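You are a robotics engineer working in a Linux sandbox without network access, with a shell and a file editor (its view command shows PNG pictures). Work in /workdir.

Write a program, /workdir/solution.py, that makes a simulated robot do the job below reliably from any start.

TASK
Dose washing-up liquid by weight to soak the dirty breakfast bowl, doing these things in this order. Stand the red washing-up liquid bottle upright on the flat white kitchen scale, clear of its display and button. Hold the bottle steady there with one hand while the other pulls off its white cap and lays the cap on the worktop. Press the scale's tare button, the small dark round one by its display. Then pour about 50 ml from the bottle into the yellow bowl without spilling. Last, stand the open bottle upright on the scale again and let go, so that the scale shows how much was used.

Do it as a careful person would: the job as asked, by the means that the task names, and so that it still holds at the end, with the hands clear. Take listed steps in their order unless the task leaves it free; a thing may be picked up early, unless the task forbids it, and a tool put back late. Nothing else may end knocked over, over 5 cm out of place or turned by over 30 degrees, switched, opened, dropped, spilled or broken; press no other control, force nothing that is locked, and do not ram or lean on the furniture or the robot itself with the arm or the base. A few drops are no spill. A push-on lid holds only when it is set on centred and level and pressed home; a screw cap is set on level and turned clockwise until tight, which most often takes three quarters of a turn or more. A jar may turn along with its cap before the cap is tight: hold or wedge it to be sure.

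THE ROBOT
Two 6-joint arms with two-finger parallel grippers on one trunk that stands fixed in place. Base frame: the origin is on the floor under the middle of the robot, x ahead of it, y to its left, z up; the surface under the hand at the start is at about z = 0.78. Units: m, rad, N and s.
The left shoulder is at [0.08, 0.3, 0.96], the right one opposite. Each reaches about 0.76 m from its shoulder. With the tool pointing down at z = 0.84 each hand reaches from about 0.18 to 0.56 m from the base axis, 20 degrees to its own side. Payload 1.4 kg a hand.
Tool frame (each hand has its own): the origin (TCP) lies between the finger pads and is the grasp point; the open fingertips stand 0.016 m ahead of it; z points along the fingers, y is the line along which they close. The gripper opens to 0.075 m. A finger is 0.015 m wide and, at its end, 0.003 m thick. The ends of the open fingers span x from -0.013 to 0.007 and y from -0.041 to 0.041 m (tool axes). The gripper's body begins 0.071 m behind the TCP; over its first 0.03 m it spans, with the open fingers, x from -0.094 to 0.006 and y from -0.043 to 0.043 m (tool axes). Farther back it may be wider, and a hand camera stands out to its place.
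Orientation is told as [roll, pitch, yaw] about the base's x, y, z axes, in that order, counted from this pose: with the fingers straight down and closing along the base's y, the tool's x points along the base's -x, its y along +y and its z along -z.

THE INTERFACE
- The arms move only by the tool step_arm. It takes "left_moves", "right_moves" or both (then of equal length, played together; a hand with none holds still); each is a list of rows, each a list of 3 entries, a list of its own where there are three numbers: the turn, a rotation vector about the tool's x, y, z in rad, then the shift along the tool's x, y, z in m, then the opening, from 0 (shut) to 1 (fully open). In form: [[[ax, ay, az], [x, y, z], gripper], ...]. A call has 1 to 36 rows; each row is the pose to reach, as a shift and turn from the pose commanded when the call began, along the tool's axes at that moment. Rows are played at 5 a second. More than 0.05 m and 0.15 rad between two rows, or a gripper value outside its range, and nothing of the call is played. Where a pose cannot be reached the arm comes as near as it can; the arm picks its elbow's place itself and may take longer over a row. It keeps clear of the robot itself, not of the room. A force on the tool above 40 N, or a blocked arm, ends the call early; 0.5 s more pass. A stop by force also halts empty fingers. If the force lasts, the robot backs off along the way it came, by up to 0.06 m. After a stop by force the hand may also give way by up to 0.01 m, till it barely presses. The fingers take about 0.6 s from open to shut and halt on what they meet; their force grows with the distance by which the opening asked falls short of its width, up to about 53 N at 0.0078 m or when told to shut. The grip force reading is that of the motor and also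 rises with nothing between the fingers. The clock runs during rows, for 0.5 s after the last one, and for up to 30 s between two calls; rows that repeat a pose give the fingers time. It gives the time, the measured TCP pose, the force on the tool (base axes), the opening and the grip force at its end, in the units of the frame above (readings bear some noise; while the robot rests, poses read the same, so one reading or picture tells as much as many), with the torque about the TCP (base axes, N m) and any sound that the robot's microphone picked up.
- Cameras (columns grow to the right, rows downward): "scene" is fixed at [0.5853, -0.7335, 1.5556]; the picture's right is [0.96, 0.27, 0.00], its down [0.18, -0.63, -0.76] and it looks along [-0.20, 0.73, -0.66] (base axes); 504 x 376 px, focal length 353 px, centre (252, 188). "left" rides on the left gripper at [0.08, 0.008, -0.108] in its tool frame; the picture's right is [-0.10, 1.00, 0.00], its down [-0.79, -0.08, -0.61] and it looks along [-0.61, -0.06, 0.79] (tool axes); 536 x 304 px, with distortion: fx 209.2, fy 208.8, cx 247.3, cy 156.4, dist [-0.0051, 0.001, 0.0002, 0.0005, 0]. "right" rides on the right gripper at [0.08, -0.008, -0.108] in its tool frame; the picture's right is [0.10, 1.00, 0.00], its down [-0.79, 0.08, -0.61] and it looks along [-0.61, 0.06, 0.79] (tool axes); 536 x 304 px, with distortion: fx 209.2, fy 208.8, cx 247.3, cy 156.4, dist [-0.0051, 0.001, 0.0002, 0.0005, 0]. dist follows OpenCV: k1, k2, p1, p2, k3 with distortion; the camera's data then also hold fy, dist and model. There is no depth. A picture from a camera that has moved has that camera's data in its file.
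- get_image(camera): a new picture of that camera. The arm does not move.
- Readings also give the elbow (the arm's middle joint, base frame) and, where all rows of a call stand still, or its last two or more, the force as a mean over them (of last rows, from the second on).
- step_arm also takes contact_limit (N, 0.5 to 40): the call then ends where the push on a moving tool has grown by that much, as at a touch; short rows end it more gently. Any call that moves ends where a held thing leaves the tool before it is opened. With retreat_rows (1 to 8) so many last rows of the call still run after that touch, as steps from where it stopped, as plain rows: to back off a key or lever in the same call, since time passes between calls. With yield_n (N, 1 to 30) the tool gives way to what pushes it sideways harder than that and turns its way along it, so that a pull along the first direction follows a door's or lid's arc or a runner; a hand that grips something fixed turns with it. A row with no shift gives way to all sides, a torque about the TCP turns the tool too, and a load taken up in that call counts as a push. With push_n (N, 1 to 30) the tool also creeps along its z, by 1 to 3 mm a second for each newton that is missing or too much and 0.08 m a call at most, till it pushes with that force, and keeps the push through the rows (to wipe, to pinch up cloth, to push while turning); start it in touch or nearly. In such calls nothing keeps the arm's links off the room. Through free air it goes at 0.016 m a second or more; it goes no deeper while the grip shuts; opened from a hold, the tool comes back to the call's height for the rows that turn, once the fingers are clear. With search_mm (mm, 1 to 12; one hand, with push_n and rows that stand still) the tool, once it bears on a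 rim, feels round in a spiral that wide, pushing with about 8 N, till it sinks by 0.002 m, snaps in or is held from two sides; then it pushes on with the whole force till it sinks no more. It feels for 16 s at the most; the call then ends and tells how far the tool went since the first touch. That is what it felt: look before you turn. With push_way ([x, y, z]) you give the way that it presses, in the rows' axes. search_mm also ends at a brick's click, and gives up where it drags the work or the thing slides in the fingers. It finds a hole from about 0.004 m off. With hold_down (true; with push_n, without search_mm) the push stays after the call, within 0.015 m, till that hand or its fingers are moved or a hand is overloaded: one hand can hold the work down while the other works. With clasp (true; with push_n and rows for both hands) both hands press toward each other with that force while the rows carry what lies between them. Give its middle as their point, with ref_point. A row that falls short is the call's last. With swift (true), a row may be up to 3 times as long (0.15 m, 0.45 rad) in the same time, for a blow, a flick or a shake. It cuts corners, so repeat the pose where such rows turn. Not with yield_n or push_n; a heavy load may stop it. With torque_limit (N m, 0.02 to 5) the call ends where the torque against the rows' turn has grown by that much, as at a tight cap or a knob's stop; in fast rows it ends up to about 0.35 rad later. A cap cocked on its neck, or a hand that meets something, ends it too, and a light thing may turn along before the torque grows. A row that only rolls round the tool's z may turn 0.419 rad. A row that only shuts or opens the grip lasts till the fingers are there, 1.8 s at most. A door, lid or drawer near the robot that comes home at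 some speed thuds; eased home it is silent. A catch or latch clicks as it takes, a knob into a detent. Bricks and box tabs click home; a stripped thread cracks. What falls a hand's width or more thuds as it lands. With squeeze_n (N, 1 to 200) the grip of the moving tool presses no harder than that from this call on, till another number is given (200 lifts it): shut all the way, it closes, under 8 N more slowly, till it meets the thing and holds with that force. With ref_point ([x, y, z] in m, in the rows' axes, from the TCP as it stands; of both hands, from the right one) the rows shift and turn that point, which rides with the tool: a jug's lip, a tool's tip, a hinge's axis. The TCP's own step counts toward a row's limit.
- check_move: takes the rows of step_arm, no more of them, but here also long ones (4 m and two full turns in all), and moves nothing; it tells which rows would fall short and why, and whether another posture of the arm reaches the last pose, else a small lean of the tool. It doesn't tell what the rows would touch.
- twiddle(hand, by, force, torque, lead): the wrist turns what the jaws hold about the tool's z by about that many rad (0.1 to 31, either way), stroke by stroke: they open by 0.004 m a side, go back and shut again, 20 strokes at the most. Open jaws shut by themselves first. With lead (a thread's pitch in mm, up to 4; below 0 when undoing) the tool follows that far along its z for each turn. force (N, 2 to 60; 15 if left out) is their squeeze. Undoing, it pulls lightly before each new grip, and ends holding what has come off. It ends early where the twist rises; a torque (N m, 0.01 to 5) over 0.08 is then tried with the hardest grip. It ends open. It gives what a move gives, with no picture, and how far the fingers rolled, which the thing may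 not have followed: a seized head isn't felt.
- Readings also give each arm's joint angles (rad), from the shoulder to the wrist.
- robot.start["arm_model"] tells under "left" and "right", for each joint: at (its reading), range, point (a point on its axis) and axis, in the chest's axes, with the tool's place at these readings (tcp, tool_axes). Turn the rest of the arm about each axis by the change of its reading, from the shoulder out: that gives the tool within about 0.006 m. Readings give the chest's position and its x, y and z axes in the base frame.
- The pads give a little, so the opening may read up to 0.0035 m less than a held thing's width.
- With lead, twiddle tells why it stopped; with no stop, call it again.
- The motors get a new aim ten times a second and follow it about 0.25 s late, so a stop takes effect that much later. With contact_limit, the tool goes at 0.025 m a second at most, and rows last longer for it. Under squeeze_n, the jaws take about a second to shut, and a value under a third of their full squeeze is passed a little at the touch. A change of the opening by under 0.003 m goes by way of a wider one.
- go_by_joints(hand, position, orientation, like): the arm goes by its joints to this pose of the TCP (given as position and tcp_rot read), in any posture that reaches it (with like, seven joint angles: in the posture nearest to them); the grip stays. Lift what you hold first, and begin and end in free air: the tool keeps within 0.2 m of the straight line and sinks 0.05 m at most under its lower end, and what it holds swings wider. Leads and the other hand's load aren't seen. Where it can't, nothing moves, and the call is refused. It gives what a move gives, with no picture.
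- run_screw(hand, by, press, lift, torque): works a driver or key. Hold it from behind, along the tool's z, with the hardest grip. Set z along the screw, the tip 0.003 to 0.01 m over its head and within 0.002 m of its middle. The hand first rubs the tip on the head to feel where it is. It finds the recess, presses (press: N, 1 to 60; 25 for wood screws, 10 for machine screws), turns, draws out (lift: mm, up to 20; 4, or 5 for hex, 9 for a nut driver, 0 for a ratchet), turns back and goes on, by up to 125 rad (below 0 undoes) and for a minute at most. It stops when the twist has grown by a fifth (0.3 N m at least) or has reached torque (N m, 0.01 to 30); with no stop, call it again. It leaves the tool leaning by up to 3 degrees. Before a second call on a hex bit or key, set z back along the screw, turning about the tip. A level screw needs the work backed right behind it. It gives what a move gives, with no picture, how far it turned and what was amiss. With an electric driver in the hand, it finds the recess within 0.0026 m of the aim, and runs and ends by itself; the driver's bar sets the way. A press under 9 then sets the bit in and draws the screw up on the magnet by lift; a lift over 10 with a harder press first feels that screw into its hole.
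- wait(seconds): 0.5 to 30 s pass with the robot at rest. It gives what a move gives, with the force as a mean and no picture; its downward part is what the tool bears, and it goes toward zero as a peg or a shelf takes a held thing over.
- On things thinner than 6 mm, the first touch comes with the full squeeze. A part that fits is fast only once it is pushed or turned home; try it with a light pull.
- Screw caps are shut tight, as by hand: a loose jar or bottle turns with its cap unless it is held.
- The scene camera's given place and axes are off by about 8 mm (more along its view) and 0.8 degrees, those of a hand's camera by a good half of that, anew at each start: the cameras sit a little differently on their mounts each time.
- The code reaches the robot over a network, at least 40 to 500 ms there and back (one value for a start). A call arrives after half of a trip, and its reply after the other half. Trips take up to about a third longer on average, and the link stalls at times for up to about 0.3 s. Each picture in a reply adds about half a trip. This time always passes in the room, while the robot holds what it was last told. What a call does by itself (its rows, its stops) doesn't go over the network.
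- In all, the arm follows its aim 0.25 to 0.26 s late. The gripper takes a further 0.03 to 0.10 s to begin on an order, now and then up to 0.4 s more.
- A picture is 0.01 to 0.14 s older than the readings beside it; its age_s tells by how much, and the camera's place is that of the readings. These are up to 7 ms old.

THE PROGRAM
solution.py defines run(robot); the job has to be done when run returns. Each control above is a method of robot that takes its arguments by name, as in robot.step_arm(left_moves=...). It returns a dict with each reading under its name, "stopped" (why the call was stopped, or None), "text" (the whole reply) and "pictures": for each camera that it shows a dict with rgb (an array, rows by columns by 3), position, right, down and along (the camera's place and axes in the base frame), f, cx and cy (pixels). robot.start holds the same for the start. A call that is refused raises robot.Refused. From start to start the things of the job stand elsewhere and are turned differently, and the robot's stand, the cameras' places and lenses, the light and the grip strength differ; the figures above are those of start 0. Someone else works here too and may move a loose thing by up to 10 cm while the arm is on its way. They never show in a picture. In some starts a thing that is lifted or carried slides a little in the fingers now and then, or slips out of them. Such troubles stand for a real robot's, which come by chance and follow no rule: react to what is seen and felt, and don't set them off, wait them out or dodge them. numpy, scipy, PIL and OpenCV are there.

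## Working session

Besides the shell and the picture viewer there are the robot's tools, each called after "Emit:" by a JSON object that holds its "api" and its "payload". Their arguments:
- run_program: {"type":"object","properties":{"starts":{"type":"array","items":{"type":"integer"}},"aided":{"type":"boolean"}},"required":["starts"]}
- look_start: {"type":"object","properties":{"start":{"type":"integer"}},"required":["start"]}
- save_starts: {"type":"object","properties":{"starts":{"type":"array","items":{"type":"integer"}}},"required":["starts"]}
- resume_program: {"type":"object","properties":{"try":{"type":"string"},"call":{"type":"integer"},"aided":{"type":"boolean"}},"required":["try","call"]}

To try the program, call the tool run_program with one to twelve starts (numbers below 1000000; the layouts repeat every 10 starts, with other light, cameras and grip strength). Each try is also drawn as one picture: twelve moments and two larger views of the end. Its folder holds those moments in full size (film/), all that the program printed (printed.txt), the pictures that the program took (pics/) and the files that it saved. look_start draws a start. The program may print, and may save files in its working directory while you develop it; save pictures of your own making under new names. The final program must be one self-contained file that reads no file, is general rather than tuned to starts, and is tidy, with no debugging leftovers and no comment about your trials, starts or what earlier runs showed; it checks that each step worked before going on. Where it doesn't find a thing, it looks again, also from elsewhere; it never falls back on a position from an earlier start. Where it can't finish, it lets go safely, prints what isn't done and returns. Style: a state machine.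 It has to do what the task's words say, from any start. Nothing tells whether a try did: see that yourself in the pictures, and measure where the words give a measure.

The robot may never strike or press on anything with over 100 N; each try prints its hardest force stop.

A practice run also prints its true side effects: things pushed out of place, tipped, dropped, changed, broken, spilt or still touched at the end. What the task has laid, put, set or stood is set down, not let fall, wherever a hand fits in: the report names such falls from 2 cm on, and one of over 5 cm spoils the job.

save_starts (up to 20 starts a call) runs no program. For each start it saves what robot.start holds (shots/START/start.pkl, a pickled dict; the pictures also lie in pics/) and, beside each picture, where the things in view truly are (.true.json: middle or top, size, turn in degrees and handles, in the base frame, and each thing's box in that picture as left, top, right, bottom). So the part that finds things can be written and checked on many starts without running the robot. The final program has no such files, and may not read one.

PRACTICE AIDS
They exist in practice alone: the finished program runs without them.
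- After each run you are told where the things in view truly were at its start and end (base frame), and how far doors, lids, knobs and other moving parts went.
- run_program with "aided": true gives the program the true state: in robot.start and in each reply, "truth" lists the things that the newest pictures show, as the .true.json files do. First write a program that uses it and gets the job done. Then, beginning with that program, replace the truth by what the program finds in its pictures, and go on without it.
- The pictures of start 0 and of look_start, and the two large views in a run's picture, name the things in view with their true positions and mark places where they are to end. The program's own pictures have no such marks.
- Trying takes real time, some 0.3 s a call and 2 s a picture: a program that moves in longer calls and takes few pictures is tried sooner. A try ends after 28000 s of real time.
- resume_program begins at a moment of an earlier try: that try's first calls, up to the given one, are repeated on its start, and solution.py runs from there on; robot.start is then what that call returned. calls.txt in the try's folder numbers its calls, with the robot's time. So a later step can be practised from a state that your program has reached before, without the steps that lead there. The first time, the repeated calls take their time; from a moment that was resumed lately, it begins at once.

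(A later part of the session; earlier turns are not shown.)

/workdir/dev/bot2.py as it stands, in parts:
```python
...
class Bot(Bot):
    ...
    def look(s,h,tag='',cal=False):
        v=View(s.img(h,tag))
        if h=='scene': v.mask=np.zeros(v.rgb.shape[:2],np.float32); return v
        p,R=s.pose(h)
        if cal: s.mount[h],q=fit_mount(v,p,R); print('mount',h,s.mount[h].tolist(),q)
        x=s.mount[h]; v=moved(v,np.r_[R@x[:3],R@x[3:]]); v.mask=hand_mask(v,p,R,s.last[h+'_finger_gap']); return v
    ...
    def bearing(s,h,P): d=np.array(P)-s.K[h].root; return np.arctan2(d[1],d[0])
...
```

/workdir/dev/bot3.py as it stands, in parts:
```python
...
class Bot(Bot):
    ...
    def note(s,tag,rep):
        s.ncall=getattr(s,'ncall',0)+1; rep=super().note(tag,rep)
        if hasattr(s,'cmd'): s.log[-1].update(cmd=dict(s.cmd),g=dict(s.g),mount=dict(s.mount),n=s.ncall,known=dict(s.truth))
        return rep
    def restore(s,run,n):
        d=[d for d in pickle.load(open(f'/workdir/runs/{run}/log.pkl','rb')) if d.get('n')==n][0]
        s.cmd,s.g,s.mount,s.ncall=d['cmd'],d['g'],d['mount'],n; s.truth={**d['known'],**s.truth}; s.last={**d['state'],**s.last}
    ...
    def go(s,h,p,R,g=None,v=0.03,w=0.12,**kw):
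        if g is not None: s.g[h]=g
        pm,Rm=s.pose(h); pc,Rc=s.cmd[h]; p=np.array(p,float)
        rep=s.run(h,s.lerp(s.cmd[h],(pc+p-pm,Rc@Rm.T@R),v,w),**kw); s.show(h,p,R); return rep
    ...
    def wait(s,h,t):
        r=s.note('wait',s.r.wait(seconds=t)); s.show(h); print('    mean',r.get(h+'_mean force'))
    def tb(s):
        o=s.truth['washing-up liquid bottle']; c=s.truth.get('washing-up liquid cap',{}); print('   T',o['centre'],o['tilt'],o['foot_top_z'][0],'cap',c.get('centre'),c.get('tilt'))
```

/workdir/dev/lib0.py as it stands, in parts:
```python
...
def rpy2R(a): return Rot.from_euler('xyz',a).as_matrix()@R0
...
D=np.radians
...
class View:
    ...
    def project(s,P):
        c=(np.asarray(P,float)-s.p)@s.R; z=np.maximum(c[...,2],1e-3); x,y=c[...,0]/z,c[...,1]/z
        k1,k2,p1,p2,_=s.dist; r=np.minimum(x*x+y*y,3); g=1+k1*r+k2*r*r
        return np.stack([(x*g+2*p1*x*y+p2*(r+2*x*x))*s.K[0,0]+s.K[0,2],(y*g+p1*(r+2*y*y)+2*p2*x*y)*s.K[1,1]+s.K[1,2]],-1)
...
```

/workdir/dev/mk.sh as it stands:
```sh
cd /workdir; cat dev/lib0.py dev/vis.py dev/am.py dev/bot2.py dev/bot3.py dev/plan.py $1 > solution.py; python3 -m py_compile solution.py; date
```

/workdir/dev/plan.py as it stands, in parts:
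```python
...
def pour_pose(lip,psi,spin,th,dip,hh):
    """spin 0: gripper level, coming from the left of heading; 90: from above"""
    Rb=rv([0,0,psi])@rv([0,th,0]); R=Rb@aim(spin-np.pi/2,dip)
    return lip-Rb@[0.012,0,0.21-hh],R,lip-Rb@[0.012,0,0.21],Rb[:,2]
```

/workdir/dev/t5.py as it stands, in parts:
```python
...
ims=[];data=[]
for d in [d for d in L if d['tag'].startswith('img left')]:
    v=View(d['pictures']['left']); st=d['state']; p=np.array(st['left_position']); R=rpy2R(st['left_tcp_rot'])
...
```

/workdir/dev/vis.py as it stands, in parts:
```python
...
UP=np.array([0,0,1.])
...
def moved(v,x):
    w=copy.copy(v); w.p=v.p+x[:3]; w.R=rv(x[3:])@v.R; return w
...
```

```bash
cd /workdir && cat dev/e4.py dev/e5.py dev/t6.py
```

```text
def main(b,robot):
    for h in ('left','right'): b.shift(h,0.09*UP)
    b.jgo('left',[0.33,0.22,1.13],aim(D(-17),D(60)),1); b.look('left','survey',True)
    b.jgo('right',[0.33,-0.20,1.13],aim(D(22),D(60)),1); b.look('right','survey',True); b.look('scene')
    B=b.T('washing-up liquid bottle'); S=b.T('kitchen scale pan','top'); foot=B-[0,0,0.105]
    yaw=b.bearing('left',B); dip=D(20); hh=0.09
    b.jgo('left',foot+[0,0,0.2]-0.11*hdg(yaw),aim(yaw,dip),1)
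    foot,axis=b.servo('left',foot,yaw,dip,hh,[0.09,0.045])
    axis=unit(axis-hdg(yaw)*(axis@hdg(yaw))); R=align(UP,axis)@aim(yaw,dip); p=foot+hh*axis
    b.settle('left',p,R,1); b.grip('left',0); b.tb(); p,R=b.pose('left')
    b.shift('left',0.07*UP,v=0.015); b.tb(); b.wait('left',1); b.wait('left',2); b.tb()
    R2=rv([0,0,D(-55)-yaw])@R; p2=np.array([S[0],S[1],p[2]+0.018])
    b.settle('left',p2+[0,0,0.02],R2,0,tol=0.003,v=0.025); b.tb(); b.wait('left',1)
    for i in range(9):
        z=b.pose('left')[0][2]; b.shift('left',-0.006*UP); b.tb()
        if i>1 and z-b.pose('left')[0][2]<0.002: break
    b.grip('left',1); b.wait('left',1); b.tb()
    foot=b.T('washing-up liquid bottle')-[0,0,0.105]; yaw=D(-60); dip=D(11); hh=0.095
    b.shift('left',-0.05*hdg(D(-55))+0.005*UP)
    foot,axis=b.servo('left',foot,yaw,dip,hh,[0.07,0.045]); b.look('right','weight'); b.look('scene')
    axis=unit(axis-hdg(yaw)*(axis@hdg(yaw))); R=align(UP,axis)@aim(yaw,dip); p=foot+hh*axis
    b.settle('left',p,R,1); b.grip('left',0); b.tb(); hold=b.pose('left'); holdcmd=b.cmd['left']
    b.jgo('left',*hold,F=-2)
    foot=b.T('washing-up liquid bottle')-[0,0,0.105]; yaw=D(50); dip=D(18)
    b.jgo('right',foot+[0,0,0.21]-0.13*hdg(yaw),aim(yaw,dip),0.72)
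    foot,axis=b.servo('right',foot,yaw,dip,0.207,[0.11,0.04],g=0.72,rise=0)
    axis=unit(axis-hdg(yaw)*(axis@hdg(yaw))); R=align(UP,axis)@aim(yaw,dip); p=foot+0.207*axis
    b.settle('right',p,R,0.72); b.look('right','atcap'); b.grip('right',0); b.tb(); cap=b.pose('right')
    ql=b.K['left'].ik(*hold); qr=b.K['right'].ik(*cap)
    for F in (5,7,8,9,10,11,12,13,14):
        wl=b.jway('left',ql-jac(b.K['left'],ql)[2]*min(F-3,7)/KP,0.015); wr=b.jway('right',qr+jac(b.K['right'],qr)[2]*F/KP,0.015)
        n=max(len(wl),len(wr)); r=b.play({'left':wl+wl[-1:]*(n-len(wl)),'right':wr+wr[-1:]*(n-len(wr))}); print('F',F); b.show('left',*hold); b.show('right',*cap); b.tb()
        if 'pop' in r['text']: break
    b.jgo('left',*hold,F=-1.5,v=0.015); b.jgo('right',cap[0]+0.05*UP-0.03*hdg(yaw),cap[1]); b.look('right','capoff')
    b.shift('right',-0.09*hdg(yaw)); b.look('right','capoff'); b.look('scene')
    P=S+[-0.16,-0.03,0]; P[2]=0.796; yaw=b.bearing('right',P); R=aim(yaw,D(55))
    b.jgo('right',P+0.14*UP,R); b.look('right','spot'); b.settle('right',P+0.02*UP,R,0,tol=0.003); b.tb()
    for i in range(9):
        z=b.pose('right')[0][2]; b.shift('right',-0.006*UP); b.tb()
        if i>1 and z-b.pose('right')[0][2]<0.002: break
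    b.grip('right',0.7); b.tb(); b.shift('right',0.12*UP); b.look('right','laid'); b.tb()
    b.jgo('left',*hold); b.grip('left',1); b.shift('left',-0.10*hdg(D(-60))+0.02*UP); b.look('left','open'); b.look('scene'); b.tb()
def main(b,robot):
    b.restore('005_start14',75)
    T=b.T('kitchen scale tare button')+[0,0,0.002]; yaw=b.bearing('right',T); R=aim(yaw,D(38),D(60))
    print('cam side',R[:,0]); tip=np.array([0.005,0,0.016]); p=T-R@tip
    b.jgo('left',[0.38,0.22,1.13],aim(D(-25),D(58)),0)
    b.jgo('right',p+0.09*UP-0.10*hdg(yaw),R,0); b.look('right','tare0')
    b.settle('right',p+0.025*UP,R,0,tol=0.003); b.look('right','tare1')
    for i in range(10):
        z=b.pose('right')[0][2]; b.shift('right',-0.006*UP); print(b.truth['kitchen scale tare button']['now'])
        if i>1 and z-b.pose('right')[0][2]<0.002: break
    b.look('right','tare2'); at=b.pose('right')
    for F in (3,4.5):
        b.jgo('right',*at,F=-F,v=0.015); print(F,b.truth['kitchen scale tare button']['now']); b.look('right','tare3')
    b.jgo('right',*at,v=0.02); b.jgo('right',p+0.04*UP-0.01*hdg(yaw),R,0); b.look('right','tare4')
    b.jgo('right',p+0.09*UP-0.10*hdg(yaw),R,0); b.look('right','tare5')
    foot=b.T('washing-up liquid bottle')-[0,0,0.105]; yaw=b.bearing('right',foot); dip=D(14); hh=0.105
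    b.jgo('right',foot+[0,0,0.17]-0.08*hdg(yaw),aim(yaw,dip),1)
    foot,axis=b.servo('right',foot,yaw,dip,hh,[0.07,0.045])
    axis=unit(axis-hdg(yaw)*(axis@hdg(yaw))); R=align(UP,axis)@aim(yaw,dip); p=foot+hh*axis
    b.settle('right',p,R,1); b.grip('right',0); b.tb(); p,R=b.pose('right'); b.look('right','held')
    b.jgo('right',p+0.085*UP,R,F=2.3,v=0.015); b.tb()
    C=b.T('breakfast bowl'); C[2]=0.8; psi=b.bearing('right',C)+D(75)
    PP=lambda th: pour_pose(C+UP*np.interp(th,[0,45,60,80,90],[.29,.235,.18,.11,.095]),psi,D(35),D(th),dip,hh)[:2]
    for th in (0,30,60): b.jgo('right',*PP(th),F=2.3); b.tb()
    b.run('left',b.jway('left',np.array([-0.63,0.62,1.22,0.59,-0.76,-0.89]))); b.look('left','pour'); b.look('scene'); b.look('right')
    print('RESUME AT',b.ncall)
    for th in (75,80,83,86,89,92,95):
        b.go('right',*PP(th),w=0.06); print('tilt',th); b.tb(); b.look('left','pour')
    b.look('scene'); b.look('right'); print(b.truth['washing-up liquid bottle'],b.truth['breakfast bowl'])
    b.go('right',*PP(60)); b.look('left'); print(b.truth.keys())
for f in 'lib0 vis am bot2 bot3 plan'.split(): exec(open(f'dev/{f}.py').read())
from scipy.optimize import minimize
K={h:Kin(ARM_MODEL[h],np.array([0,0,.96])) for h in ARM_MODEL}
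d=pickle.load(open('shots/4/start.pkl','rb')); v0=View(d['pictures']['left']); p=np.array(d['left_position']); R=rpy2R(d['left_tcp_rot']); v0.p=R.T@(v0.p-p); v0.R=R.T@v0.R
m=hand_mask(v0,np.zeros(3),np.eye(3),0); m[[0,-1]]=1; m[:,[0,-1]]=1; free=cv2.distanceTransform((m<.5).astype(np.uint8),cv2.DIST_L2,3)
bowls=[(.514,-.326),(.335,-.252),(.436,-.183),(.54,-.287),(.488,-.33),(.424,-.259),(.5,-.42),(.33,-.15)]
for bw in bowls:
    C=np.array([*bw,0.80]); be=np.arctan2(bw[1]+.3,bw[0]-.06); print('bowl',bw)
    for spin in (0,20,35,50):
        out=[]
        for dp in (45,60,75,90,105,120,135):
            mm=min(K['right'].margin(*pour_pose(C+[0,0,z],be+D(dp),D(spin),D(th),D(12),0.1)[:2]) for th,z in((0,.28),(45,.22),(80,.11),(90,.095),(105,.095)))
            out.append(round(float(mm),2))
        print('   spin',spin,out)
    lip=C+[0,0,.095]; p,R,foot,ax=pour_pose(lip,be+D(90),D(35),D(90),D(12),.1); obs=np.vstack([arm_spheres(K['right'],K['right'].ik(p,R)),bottle_spheres(foot,ax)])
    ring=np.array([C+[0,0,.048]+0.075*hdg(a) for a in np.arange(12)*np.pi/6])
    def cost(q,show=False):
        k=K['left']; p,R=k.fk(q); c=p+R@v0.p; dv=c-C; el=np.arcsin(unit(dv)[2]); dist=np.linalg.norm(dv)
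        uv=v0.project((ring-p)@R); fr=sample(free,uv)-np.abs(uv-np.clip(uv,0,[535,303])).sum(1).clip(0,300); S=arm_spheres(k,q); g=gapof(S,obs); low=(S[:,2]-S[:,3]).min()
        mg=min((q-k.lo).min(),(k.hi-q).min(),q[2]-.44)
        if show: print('   q',q.round(2),'p',p.round(3),'el %.0f az %.0f dist %.3f free %.0f gap %.3f low %.3f'%(np.degrees(el),np.degrees(np.arctan2(dv[1],dv[0])),dist,fr.min(),g,low))
        return dist+max(0,D(55)-el)*0.5+np.maximum(0,20-fr).mean()*0.01+max(0,.05-g)*10+max(0,.88-low)*10+max(0,.08-mg)*5
    rng=np.random.default_rng(0); best=[]
    Q=rng.uniform([-1.1,0,.5,0,-1,-2],[-.4,1.2,1.5,1.4,1,2],(400,6)); Q=sorted(Q,key=cost)[:3]
    for r in sorted([minimize(cost,q,method='Nelder-Mead',options=dict(maxfev=700)) for q in Q],key=lambda r:r.fun)[:2]: cost(r.x,True)
```

View /workdir/dev/a.png

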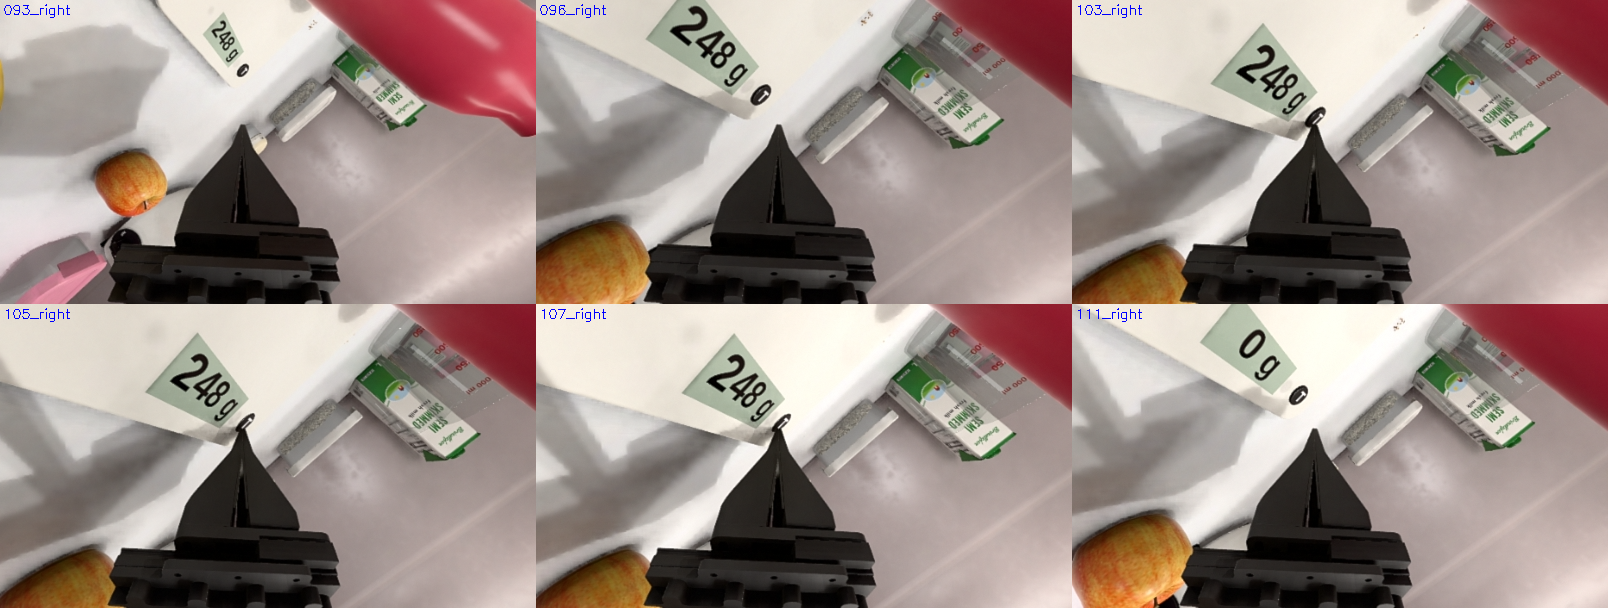

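View /workdir/dev/b.png

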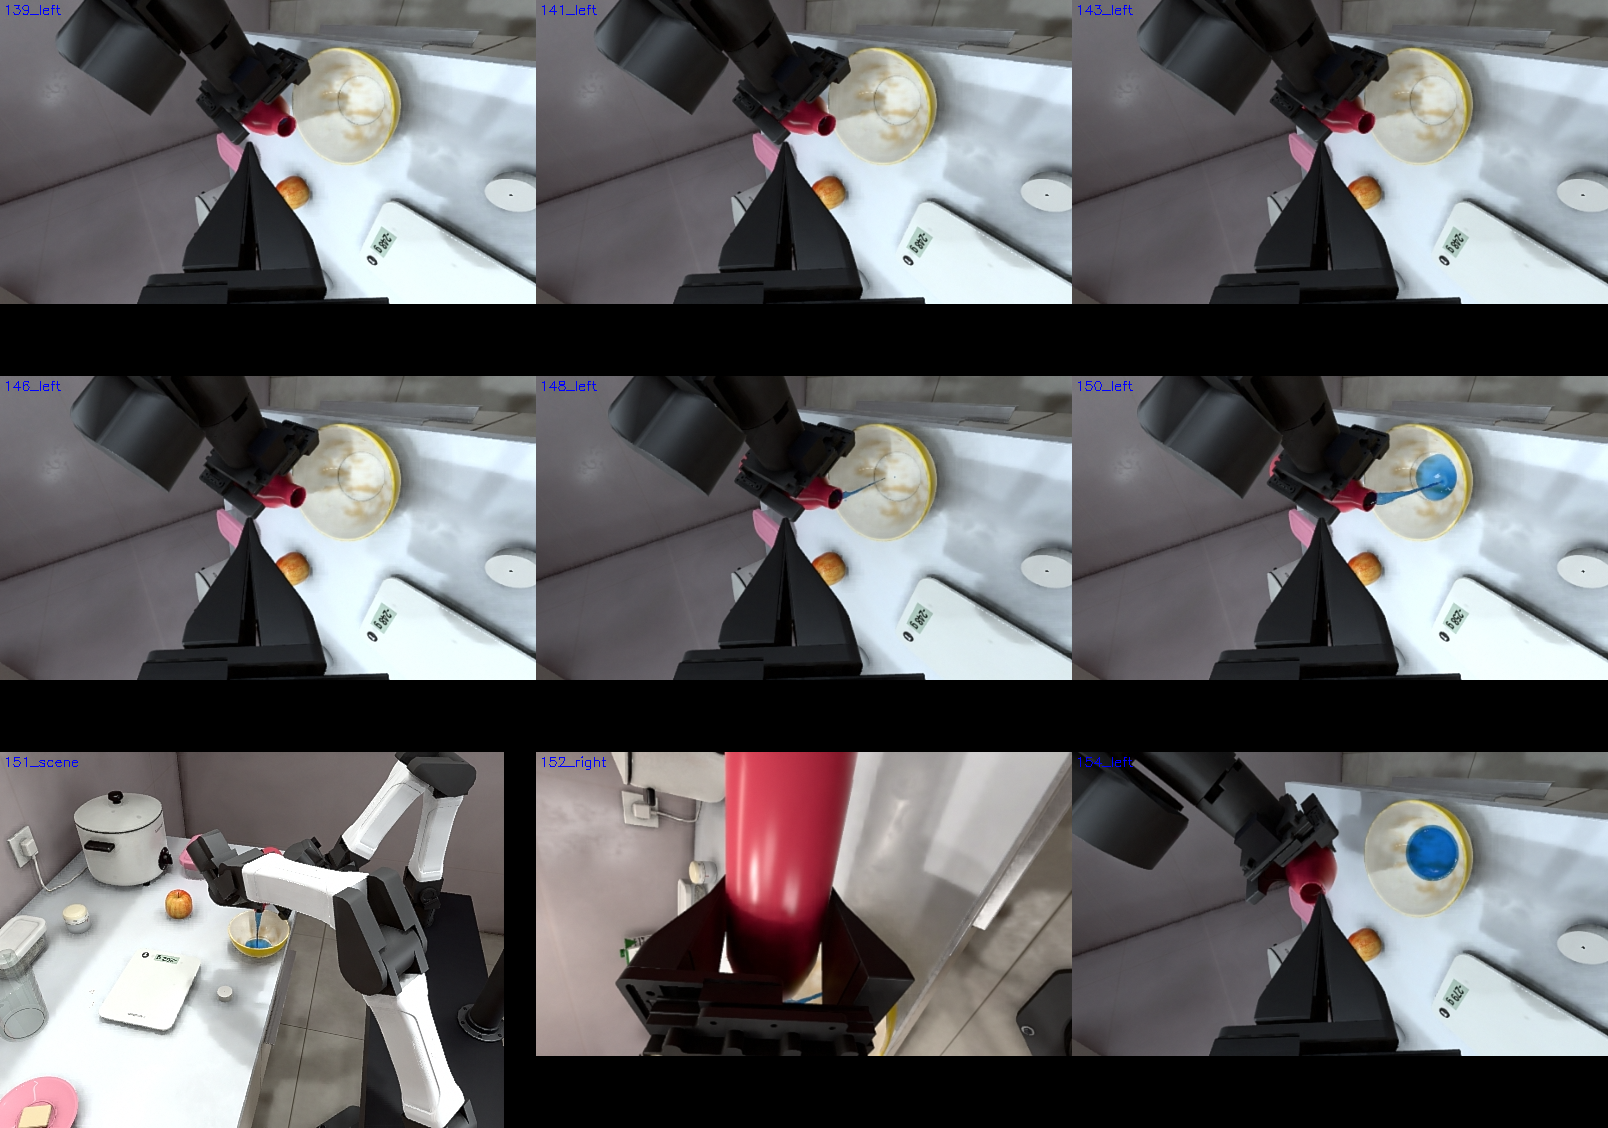

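```bash
cd /workdir && ls runs/007_start14 runs/007_start14/pics runs/005_start14/pics; cat runs/007_start14/printed.txt | cut -c1-220; nproc; free -g
```

```text
runs/005_start14/pics:
000_left.json
000_left.png
000_right.json
000_right.png
000_scene.json
000_scene.png
004_left.json
004_left.png
007_right.json
007_right.png
008_scene.json
008_scene.png
011_left.json
011_left.png
015_left.json
015_left.png
036_left.json
036_left.png
040_left.json
040_left.png
041_right.json
041_right.png
042_scene.json
042_scene.png
051_right.json
051_right.png
054_right.json
054_right.png
058_right.json
058_right.png
066_right.json
066_right.png
069_right.json
069_right.png
070_scene.json
070_scene.png
072_right.json
072_right.png
081_right.json
081_right.png
086_left.json
086_left.png
087_scene.json
087_scene.png

runs/007_start14:
calls.txt
film
film.png
log.pkl
pics
printed.txt
solution.py

runs/007_start14/pics:
089_scene.json
089_scene.png
093_right.json
093_right.png
096_right.json
096_right.png
103_right.json
103_right.png
105_right.json
105_right.png
107_right.json
107_right.png
111_right.json
111_right.png
113_right.json
113_right.png
118_right.json
118_right.png
121_right.json
121_right.png
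125_right.json
125_right.png
133_left.json
133_left.png
134_scene.json
134_scene.png
135_right.json
135_right.png
137_left.json
137_left.png
139_left.json
139_left.png
141_left.json
141_left.png
143_left.json
143_left.png
146_left.json
146_left.png
148_left.json
148_left.png
150_left.json
150_left.png
151_scene.json
151_scene.png
152_right.json
152_right.png
154_left.json
154_left.png
start keys ['stopped', 'text', 'time_s', 'chest position', 'chest axes', 'taken', 'truth', 'pictures', 'arm_model']
cam side [-0.5784  0.7143 -0.394 ]
#76 t=79.9 l [0.3825 0.2193 1.1255] err [2.5 -0.7 -4.5] 0.4d off [ 0 -7 -11 11 -0 2 ] F [ 2.0 1.2 -2.7 ] gap 0.0001
#77 t=82.8 r [0.5927 -0.1174 0.8957] err [1.0 -0.4 -7.1] 0.9d off [ -1 -18 10 -5 5 8 ] F [ 6.7 0.9 -0.4 ] gap 0.0001
#79 t=84.4 r [0.6845 -0.0850 0.8495] err [-1.5 -1.2 11.7] 1.4d off [ 2 16 -19 14 -2 9 ] F [ -11.5 -3.7 0.8 ] gap 0.0001
#80 t=85.4 r [0.6858 -0.0835 0.8382] err [-0.2 0.3 0.4] 0.3d off [ 2 18 -23 16 -4 5 ] F [ -10.8 -3.5 2.8 ] gap 0.0001
#82 t=86.4 r [0.6861 -0.0834 0.8334] err [0.3 0.1 1.2] 0.2d off [ 2 18 -15 5 -3 4 ] F [ -7.8 -2.7 2.0 ] gap 0.0001
-0.0
#83 t=87.2 r [0.6864 -0.0838 0.8276] err [0.3 -0.4 0.2] 0.1d off [ 3 17 -10 -1 -3 4 ] F [ 4.1 1.7 1.2 ] gap 0.0001
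-0.0
#84 t=88.1 r [0.6869 -0.0825 0.8236] err [0.5 1.3 2.0] 0.2d off [ 1 18 -6 -4 -1 4 ] F [ -9.3 -3.1 2.1 ] gap 0.0001
-0.0
#85 t=88.9 r [0.6869 -0.0825 0.8163] err [0.0 0.0 -1.3] 0.1d off [ 1 15 -4 -4 -2 5 ] F [ -1.2 -0.6 0.7 ] gap 0.0001
-0.0
#86 t=89.8 r [0.6888 -0.0826 0.8152] err [1.9 -0.1 4.9] 0.7d off [ 2 21 -4 1 -4 4 ] F [ -1.4 -0.4 2.4 ] gap 0.0001
-0.0
    !! heard: click
#88 t=91.0 r [0.6879 -0.0846 0.8126] err [-0.9 -2.0 -2.6] 0.5d off [ 2 22 14 46 -9 -7 ] F [ -2.8 -0.2 2.9 ] gap 0.0001
3 0.0019
#90 t=92.2 r [0.6871 -0.0835 0.8115] err [-1.7 -0.9 -3.7] 0.4d off [ 0 35 15 80 -11 -11 ] F [ -1.8 -0.7 3.0 ] gap 0.0001
4.5 0.002
#92 t=93.7 r [0.6898 -0.0817 0.8156] err [1.0 0.9 0.4] 0.5d off [ -1 -1 -2 12 0 -2 ] F [ -3.6 -1.6 -0.2 ] gap 0.0001
#93 t=94.6 r [0.6767 -0.0856 0.8468] err [0.1 1.5 -6.0] 0.3d off [ -2 -14 3 8 -2 -5 ] F [ -1.1 -0.7 -1.2 ] gap 0.0001
#95 t=96.0 r [0.5905 -0.1140 0.8956] err [-1.2 3.0 -7.2] 0.7d off [ -8 -14 -1 4 10 -5 ] F [ 6.6 2.4 -1.2 ] gap 0.0001
#97 t=98.9 r [0.5679 -0.0075 0.9611] err [0.2 -0.5 -6.9] 1.1d off [ 2 -11 6 -14 -4 -2 ] F [ 3.0 1.1 0.8 ] gap 0.0749
#98 t=100.1 r [0.5766 -0.0014 0.9248] err [0.2 0.6 14.3] 1.2d off [ 2 16 8 -23 -6 -4 ] F [ -1.4 -1.7 2.4 ] gap 0.0749
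#99 t=101.0 r [0.5761 -0.0018 0.9107] err [-0.3 0.2 0.2] 0.4d off [ 2 16 1 -10 -6 -1 ] F [ 1.9 0.3 1.4 ] gap 0.0749
   fit [0.6352 0.036  0.8039] [ 1.7856 -0.0928] 74 84 in tool [-0.0154  0.0013  0.0712]
   T [0.637, 0.033, 0.903] 0 0.798 cap [0.474, -0.01, 0.789] 0
#101 t=102.2 r [0.5985 0.0114 0.9101] err [-1.0 -2.0 -1.2] 0.3d off [ 2 17 -12 4 -3 3 ] F [ -6.8 -4.6 2.3 ] gap 0.0749
#102 t=103.1 r [0.6004 0.0127 0.9110] err [0.9 -0.7 -0.3] 0.4d off [ 3 15 -13 12 0 7 ] F [ -6.1 -4.3 1.1 ] gap 0.0749
   fit [0.6354 0.0376 0.8038] [ 1.4017 -0.4105] 75 82 in tool [-0.0096  0.0023  0.0436]
   T [0.637, 0.033, 0.903] 0 0.798 cap [0.474, -0.01, 0.789] 0
#104 t=104.3 r [0.6358 0.0353 0.9091] err [-0.5 -0.6 0.3] 0.3d off [ 3 19 -16 6 2 5 ] F [ -7.8 -4.6 0.9 ] gap 0.0749
#105 t=105.9 r [0.6356 0.0359 0.9085] err [-0.2 0.6 -0.6] 0.2d off [ 1 17 -15 7 4 8 ] F [ -5.2 -3.3 1.9 ] gap 0.0646
   T [0.638, 0.032, 0.903] 0 0.798 cap [0.474, -0.01, 0.789] 0
#107 t=108.6 r [0.6345 0.0333 0.9770] err [-1.1 -2.6 -16.5] 1.2d off [ 3 -31 -40 -33 -3 2 ] F [ -0.2 -0.7 -5.4 ] gap 0.0646
   T [0.635, 0.031, 0.969] 1 0.863 cap [0.474, -0.01, 0.789] 0
#108 t=111.0 r [0.4388 -0.1943 0.9835] err [2.3 0.7 -1.5] 0.9d off [ -7 -21 3 -63 20 -2 ] F [ 4.6 1.4 -1.8 ] gap 0.0646
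   T [0.437, -0.193, 0.983] 0 0.878 cap [0.474, -0.01, 0.789] 0
#109 t=112.6 r [0.4360 -0.2454 0.9618] err [-2.5 0.4 -6.6] 1.2d off [ 4 -18 -25 -36 -8 -13 ] F [ -2.0 0.4 -5.7 ] gap 0.0646
   T [0.435, -0.245, 0.961] 29 0.849 cap [0.474, -0.01, 0.789] 0
#110 t=114.3 r [0.4397 -0.2799 0.9420] err [-0.2 -0.0 4.1] 0.9d off [ 6 2 -2 -59 -19 -16 ] F [ 0.0 -1.8 1.3 ] gap 0.0646
   T [0.44, -0.281, 0.94] 58 0.849 cap [0.474, -0.01, 0.789] 0
RESUME AT 114
#115 t=119.1 r [0.4407 -0.2865 0.9117] err [0.5 0.9 -0.2] 0.3d off [ 4 4 -2 -65 -26 -21 ] F [ -0.1 -1.3 -0.1 ] gap 0.0646
tilt 75
   T [0.443, -0.288, 0.91] 74 0.841 cap [0.474, -0.01, 0.789] 0
#117 t=120.4 r [0.4418 -0.2897 0.9032] err [1.6 -1.3 -0.4] 0.1d off [ 9 1 -2 -60 -32 -18 ] F [ -0.6 -1.4 -0.4 ] gap 0.0646
tilt 80
   T [0.444, -0.291, 0.901] 79 0.84 cap [0.474, -0.01, 0.789] 0
#119 t=121.4 r [0.4404 -0.2880 0.9046] err [0.2 0.6 -0.0] 0.4d off [ 6 -1 -7 -47 -29 -22 ] F [ 0.6 -1.0 0.1 ] gap 0.0646
tilt 83
   T [0.443, -0.29, 0.902] 82 0.847 cap [0.474, -0.01, 0.789] 0
#121 t=122.5 r [0.4394 -0.2887 0.9046] err [-0.8 -0.2 -1.0] 0.3d off [ 3 -3 -13 -39 -24 -21 ] F [ -1.2 -0.6 0.0 ] gap 0.0646
tilt 86
   T [0.442, -0.291, 0.902] 85 0.852 cap [0.474, -0.01, 0.789] 0
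#123 t=123.5 r [0.4386 -0.2884 0.9044] err [-1.6 -0.3 -2.3] 0.6d off [ 4 -1 -17 -48 -31 -23 ] F [ -3.4 -2.1 -2.6 ] gap 0.0646
tilt 89
   T [0.441, -0.291, 0.902] 88 0.857 cap [0.474, -0.01, 0.789] 0
#125 t=124.5 r [0.4407 -0.2879 0.9096] err [0.5 -0.5 -1.1] 0.8d off [ 4 -5 -17 -50 -31 -14 ] F [ -1.7 -3.5 -4.2 ] gap 0.0646
tilt 92
   T [0.443, -0.29, 0.907] 92 0.862 cap [0.474, -0.01, 0.789] 0
#127 t=125.5 r [0.4416 -0.2869 0.9171] err [1.5 -0.4 1.0] 0.6d off [ 5 -7 -19 -35 -29 -12 ] F [ -0.8 -0.9 -2.7 ] gap 0.0646
tilt 95
   T [0.444, -0.289, 0.915] 94 0.865 cap [0.474, -0.01, 0.789] 0
{'name': 'washing-up liquid bottle', 'centre': [0.445, -0.289, 0.915], 'size': [0.066, 0.064, 0.21], 'yaw': 172.0, 'tilt': 94, 'foot_top_z': [0.865, 0.965]} {'name': 'breakfast bowl', 'centre': [0.436, -0.183, 0.814], 's
#131 t=128.1 r [0.4371 -0.2785 0.9341] err [-2.8 1.4 -3.8] 0.7d off [ -1 -15 -24 -25 -7 -7 ] F [ 3.5 2.0 -3.1 ] gap 0.0646
dict_keys(['washing-up liquid bottle', 'kitchen scale pan', 'kitchen scale tare button', 'breakfast bowl', 'washing-up liquid cap', 'apple', 'lid', 'food box', 'top pan unit pan drawer', 'kitchen scale', 'rice cooker hea
2
               total        used        free      shared  buff/cache   available
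Mem:               3           0           3           0           0           3
Swap:              0           0           0
```

```bash
cd /workdir && cat > dev/e6.py <<'EOF'
def main(b,robot):
    b.restore('007_start14',114); dip=D(14); hh=0.105
    C=b.T('breakfast bowl'); C[2]=0.8; psi=b.bearing('right',C)+D(75)
    PP=lambda th: pour_pose(C+UP*np.interp(th,[0,45,60,80,90],[.29,.235,.18,.11,.095]),psi,D(35),D(th),dip,hh)[:2]
    def lk():
        b.look('left','pour'); print('   look',b.ncall,b.last['time_s'],b.truth['washing-up liquid bottle']['foot_top_z'])
    b.go('right',*PP(80),w=0.1); b.go('right',*PP(88),w=0.06); b.tb(); b.wait('right',3); lk()
    for th,ws in ((90,(1,3,6)),(91.5,(0.5,2,4,8)),(93,(0.5,1,2,4,8)),(94.5,(0.5,1,2,4)),(96,(0.5,1,2,4))):
        b.go('right',*PP(th),w=0.06); print('tilt',th); b.tb(); lk()
        for w in ws: b.note('wait',robot.wait(seconds=w)); lk()
    b.go('right',*PP(60)); lk()
EOF
sh dev/mk.sh dev/e6.py
python3 - <<'EOF'
import json,glob
for s in range(10):
    T={}
    for k in (s,s+10):
      for f in glob.glob(f'/workdir/shots/{k}/pics/*.true.json'):
        d=json.load(open(f)); d=d['things'] if isinstance(d,dict) else d
        for o in d: T[o['name']]=o
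    print(s,'; '.join(f"{n[:14]} {o.get('centre',o.get('top'))[0]:.2f},{o.get('centre',o.get('top'))[1]:.2f} {max(o['size'][:2]):.2f}x{o['size'][-1]:.2f}" for n,o in T.items() if 'size' in o and 0.77<o.get('centre',o.get('top'))[2]<1.2 and o.get('centre',o.get('top'))[0]<0.82 and 'scale ' not in n and 'cap' not in n))
EOF
```

```text
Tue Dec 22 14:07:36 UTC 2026
0 washing-up liq 0.50,0.27 0.07x0.21; breakfast bowl 0.51,-0.33 0.15x0.07; apple 0.68,-0.32 0.07x0.07; kitchen scale 0.64,-0.04 0.22x0.02; lid 0.69,-0.56 0.17x0.02; food box 0.69,-0.56 0.16x0.06; saucer 0.72,0.29 0.15x0.02; plastic cup 0.69,0.48 0.07x0.10; teaspoon 0.70,0.41 0.14x0.01
1 washing-up liq 0.40,0.27 0.07x0.21; breakfast bowl 0.34,-0.25 0.15x0.07; saucer 0.62,0.29 0.15x0.02; teaspoon 0.60,0.41 0.14x0.01; apple 0.58,-0.32 0.07x0.07; plastic cup 0.59,0.48 0.07x0.10; chocolate syru 0.71,0.47 0.06x0.16; kitchen scale 0.54,-0.04 0.22x0.02; teapot 0.81,0.31 0.25x0.12; teapot lid 0.81,0.31 0.09x0.04; lid 0.59,-0.56 0.17x0.02; food box 0.59,-0.56 0.16x0.06; measuring jug 0.78,0.10 0.17x0.14
2 washing-up liq 0.44,0.32 0.07x0.21; breakfast bowl 0.49,-0.28 0.15x0.07; apple 0.63,-0.27 0.07x0.07; lid 0.65,-0.51 0.17x0.02; food box 0.65,-0.51 0.16x0.06; plastic cup 0.64,0.53 0.07x0.10; kitchen scale 0.59,0.01 0.22x0.02; mug 0.65,0.69 0.12x0.10; teaspoon 0.65,0.46 0.14x0.01; yellow bear pl 0.36,1.00 0.19x0.02
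3 washing-up liq 0.45,0.28 0.07x0.21; breakfast bowl 0.42,-0.26 0.15x0.07; apple 0.58,-0.27 0.07x0.07; lid 0.59,-0.51 0.17x0.02; food box 0.59,-0.51 0.16x0.06; saucer 0.62,0.34 0.15x0.02; kitchen scale 0.54,0.01 0.22x0.02; teaspoon 0.60,0.46 0.14x0.01; plastic cup 0.59,0.53 0.07x0.10; rice cooker 0.81,-0.45 0.30x0.19
4 washing-up liq 0.48,0.28 0.07x0.21; breakfast bowl 0.44,-0.18 0.15x0.07; apple 0.68,-0.27 0.07x0.07; lid 0.69,-0.51 0.17x0.02; food box 0.69,-0.51 0.16x0.06; kitchen scale 0.64,0.01 0.22x0.02; saucer 0.72,0.34 0.15x0.02
5 washing-up liq 0.48,0.21 0.07x0.21; breakfast bowl 0.54,-0.29 0.15x0.07; apple 0.68,-0.32 0.07x0.07; kitchen scale 0.64,-0.04 0.22x0.02; lid 0.69,-0.56 0.17x0.02; food box 0.69,-0.56 0.16x0.06; saucer 0.72,0.29 0.15x0.02; plastic cup 0.69,0.48 0.07x0.10; teaspoon 0.70,0.41 0.14x0.01
6 washing-up liq 0.47,0.29 0.07x0.21; breakfast bowl 0.45,-0.21 0.15x0.07; apple 0.58,-0.27 0.07x0.07; lid 0.59,-0.51 0.17x0.02; food box 0.59,-0.51 0.16x0.06; saucer 0.62,0.34 0.15x0.02; kitchen scale 0.54,0.01 0.22x0.02; plastic cup 0.59,0.53 0.07x0.10; rice cooker 0.81,-0.45 0.30x0.19
7 washing-up liq 0.40,0.22 0.07x0.21; breakfast bowl 0.48,-0.29 0.15x0.07; saucer 0.67,0.34 0.15x0.02; apple 0.63,-0.27 0.07x0.07; teaspoon 0.65,0.46 0.14x0.01; plastic cup 0.64,0.53 0.07x0.10; kitchen scale 0.59,0.01 0.22x0.02; lid 0.65,-0.51 0.17x0.02; food box 0.65,-0.51 0.16x0.06; chocolate syru 0.77,0.52 0.06x0.16
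8 washing-up liq 0.44,0.30 0.07x0.21; breakfast bowl 0.44,-0.17 0.15x0.07; apple 0.63,-0.22 0.07x0.07; lid 0.65,-0.46 0.17x0.02; food box 0.65,-0.46 0.16x0.06; plastic cup 0.64,0.58 0.07x0.10; kitchen scale 0.59,0.06 0.22x0.02; teaspoon 0.65,0.51 0.14x0.01; mug 0.65,0.74 0.12x0.10
9 washing-up liq 0.56,0.23 0.07x0.21; breakfast bowl 0.49,-0.33 0.15x0.07; apple 0.68,-0.32 0.07x0.07; saucer 0.72,0.29 0.15x0.02; plastic cup 0.69,0.48 0.07x0.10; teaspoon 0.70,0.41 0.14x0.01; kitchen scale 0.64,-0.04 0.22x0.02; lid 0.69,-0.56 0.17x0.02; food box 0.69,-0.56 0.16x0.06
```

Emit:
{"api": "resume_program", "payload": {"try": "007_start14", "call": 114, "aided": true}}

```text
start 14: the program ran to its end; ended at 203 s after 56 calls; force stops 0; side effects: washing up liquid tipped; washing up liquid is still touched; picture: runs/008_start14/film.png
truly, at the start (base frame, m): washing-up liquid bottle middle [0.476, 0.284, 0.885], turned -67.0 degrees; kitchen scale pan top [0.64, 0.028, 0.798], turned 0.0 degrees; kitchen scale tare button middle [0.695, -0.076, 0.799], slid to -0.0 (shut 0.0, open 0.002); breakfast bowl middle [0.436, -0.183, 0.814], turned 100.0 degrees; washing-up liquid cap middle [0.476, 0.284, 0.985], turned -67.0 degrees; apple middle [0.68, -0.27, 0.813], turned -90.0 degrees; lid middle [0.695, -0.51, 0.839], turned -90.0 degrees; food box middle [0.695, -0.51, 0.81], turned -90.0 degrees; top pan unit pan drawer middle [0.679, -0.42, 0.668], slid to 0.0 (shut 0.0, open 0.595); kitchen scale middle [0.64, 0.01, 0.789], turned 0.0 degrees; rice cooker heat dial middle [0.783, -0.45, 0.832], turned to 210.0 degrees (shut 210.0, open 0.0); tea bag middle [0.72, 0.345, 0.791]; saucer middle [0.72, 0.345, 0.79], turned -90.0 degrees
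truly, at the end (base frame, m): washing-up liquid bottle middle [0.436, -0.278, 0.929], turned -121.0 degrees; kitchen scale pan top [0.64, 0.028, 0.798], turned 0.0 degrees; kitchen scale tare button middle [0.695, -0.076, 0.799], slid to -0.0 (shut 0.0, open 0.002); breakfast bowl middle [0.436, -0.183, 0.814], turned 100.0 degrees; washing-up liquid cap middle [0.474, -0.01, 0.789], turned -129.0 degrees; apple middle [0.68, -0.27, 0.813], turned -90.0 degrees; kitchen scale middle [0.64, 0.01, 0.789], turned 0.0 degrees; lid middle [0.695, -0.51, 0.839], turned -90.0 degrees; food box middle [0.695, -0.51, 0.81], turned -90.0 degrees; rice cooker heat dial middle [0.783, -0.45, 0.832], turned to 210.0 degrees (shut 210.0, open 0.0)
truly, parts that move: kitchen scale tare button slides from 0 (shut) to 2 (open) mm: -0 at the start, -0 to 2 on the way, -0 at the end; top pan unit pan drawer slides from 0 (shut) to 595 (open) mm: 0 at the start, 0 to 0 on the way, 0 at the end; rice cooker heat dial turns from 210 (shut) to 0 (open) degrees: 210 at the start, 210 to 210 on the way, 210 at the end; dial turns from 0 (shut) to 355 (open) degrees: 0 at the start, 0 to 0 on the way, 0 at the end
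n', 'chest axes', 'taken', 'truth', 'pictures', 'arm_model']
#115 t=119.0 r [0.4419 -0.2886 0.9038] err [1.7 -0.2 0.2] 0.5d off [ 7 2 -7 -49 -28 -21 ] F [ 2.7 2.3 -1.2 ] gap 0.0648
#116 t=120.2 r [0.4395 -0.2902 0.9034] err [-0.7 -1.9 -2.9] 0.8d off [ 12 -0 -11 -56 -35 -16 ] F [ -1.9 -1.8 0.0 ] gap 0.0648
   T [0.442, -0.292, 0.901] 88 0.855 cap [0.474, -0.01, 0.789] 0
#117 t=123.8 r [0.4396 -0.2900 0.9034]  off [ 12 -0 -11 -55 -37 -15 ] F [ -1.5 -1.1 -1.0 ] gap 0.0648
    mean [-2.0, -1.5, -0.97]
   look 118 123.8 [0.855, 0.947]
#119 t=124.9 r [0.4404 -0.2869 0.9076] err [0.2 1.0 0.6] 0.4d off [ 8 2 -16 -47 -36 -15 ] F [ 1.1 -0.6 -0.4 ] gap 0.0648
tilt 90
   T [0.443, -0.289, 0.905] 89 0.862 cap [0.474, -0.01, 0.789] 0
   look 120 124.9 [0.862, 0.949]
   look 122 126.7 [0.862, 0.949]
   look 124 130.6 [0.862, 0.949]
   look 126 137.4 [0.862, 0.949]
#127 t=138.4 r [0.4398 -0.2879 0.9091] err [-0.4 -0.3 -0.6] 0.4d off [ 7 -0 -19 -39 -35 -19 ] F [ -1.8 -2.1 -2.7 ] gap 0.0648
tilt 91.5
   T [0.442, -0.29, 0.907] 90 0.864 cap [0.474, -0.01, 0.789] 0
   look 128 138.4 [0.864, 0.949]
   look 130 139.7 [0.864, 0.949]
   look 132 142.6 [0.864, 0.949]
   look 134 147.4 [0.864, 0.95]
   look 136 156.2 [0.865, 0.95]
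#137 t=157.2 r [0.4400 -0.2873 0.9123] err [-0.2 -0.2 -0.2] 0.3d off [ 8 1 -24 -29 -39 -14 ] F [ -1.5 -1.7 -1.9 ] gap 0.0648
tilt 93
   T [0.443, -0.29, 0.91] 92 0.864 cap [0.474, -0.01, 0.789] 0
   look 138 157.2 [0.864, 0.956]
   look 140 158.6 [0.864, 0.956]
   look 142 160.4 [0.864, 0.956]
   look 144 163.2 [0.864, 0.956]
   look 146 168.1 [0.865, 0.957]
   look 148 176.9 [0.865, 0.957]
#149 t=178.0 r [0.4394 -0.2873 0.9147] err [-0.7 -0.6 -0.5] 0.3d off [ 5 -1 -22 -30 -33 -15 ] F [ -2.9 -2.0 -1.3 ] gap 0.0648
tilt 94.5
   T [0.442, -0.29, 0.912] 94 0.863 cap [0.474, -0.01, 0.789] 0
   look 150 178.0 [0.863, 0.961]
   look 152 179.3 [0.863, 0.961]
   look 154 181.1 [0.864, 0.962]
   look 156 184.0 [0.864, 0.962]
   look 158 188.8 [0.864, 0.962]
#159 t=189.9 r [0.4420 -0.2869 0.9207] err [1.9 -0.8 2.8] 0.6d off [ 7 -2 -15 -25 -28 -9 ] F [ -3.1 -2.1 -3.7 ] gap 0.0648
tilt 96
   T [0.445, -0.289, 0.919] 96 0.867 cap [0.474, -0.01, 0.789] 0
   look 160 189.9 [0.866, 0.971]
   look 162 191.3 [0.867, 0.971]
   look 164 193.1 [0.867, 0.971]
   look 166 195.9 [0.867, 0.971]
   look 168 200.7 [0.867, 0.971]
#169 t=202.8 r [0.4348 -0.2786 0.9305] err [-5.1 1.3 -7.4] 1.1d off [ -3 -13 -26 -20 -6 -3 ] F [ 0.8 1.8 -4.7 ] gap 0.0648
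   look 170 202.8 [0.84, 1.018]
```

```bash
cd /workdir && cat > dev/t7.py <<'EOF'
for f in 'lib0 vis am bot2 bot3 plan'.split(): exec(open(f'dev/{f}.py').read())
L=pickle.load(open('runs/008_start14/log.pkl','rb')); tiles=[]
for d in L:
    if d['tag'].startswith('img left'):
        v=View(d['pictures']['left']); R=rpy2R(d['state']['left_tcp_rot']); x=d['mount']['left']; v=moved(v,np.r_[R@x[:3],R@x[3:]])
        a=cv2.resize(v.rgb[40:170,270:410],None,fx=2,fy=2,interpolation=cv2.INTER_CUBIC)
        X,Y=np.meshgrid(np.linspace(0.57,0.71,280),np.linspace(-0.04,-0.11,140)); P=np.stack([X,Y,0*X+0.798],-1)
        b=cv2.remap(v.rgb,v.project(P).astype(np.float32),None,cv2.INTER_CUBIC)
        t=np.vstack([a[20:240],b[10:130]]).copy(); cv2.putText(t,f"{d['n']} {d.get('time_s')}",(3,14),0,0.5,(255,0,0),1); tiles.append(t)
print([k for k in d],d['pictures']['left'].keys(),d['text'])
while len(tiles)%7: tiles.append(tiles[0]*0)
cv2.imwrite('dev/a.png',np.vstack([np.hstack(tiles[i:i+7]) for i in range(0,len(tiles),7)])[...,::-1])
EOF
python3 dev/t7.py
```

```text
['stopped', 'text', 'taken', 'truth', 'pictures', 'tag', 'state', 'cmd', 'g', 'mount', 'n', 'known'] dict_keys(['position', 'right', 'down', 'along', 'f', 'cx', 'cy', 'fy', 'dist', 'model', 'age_s', 'rgb']) taken
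```

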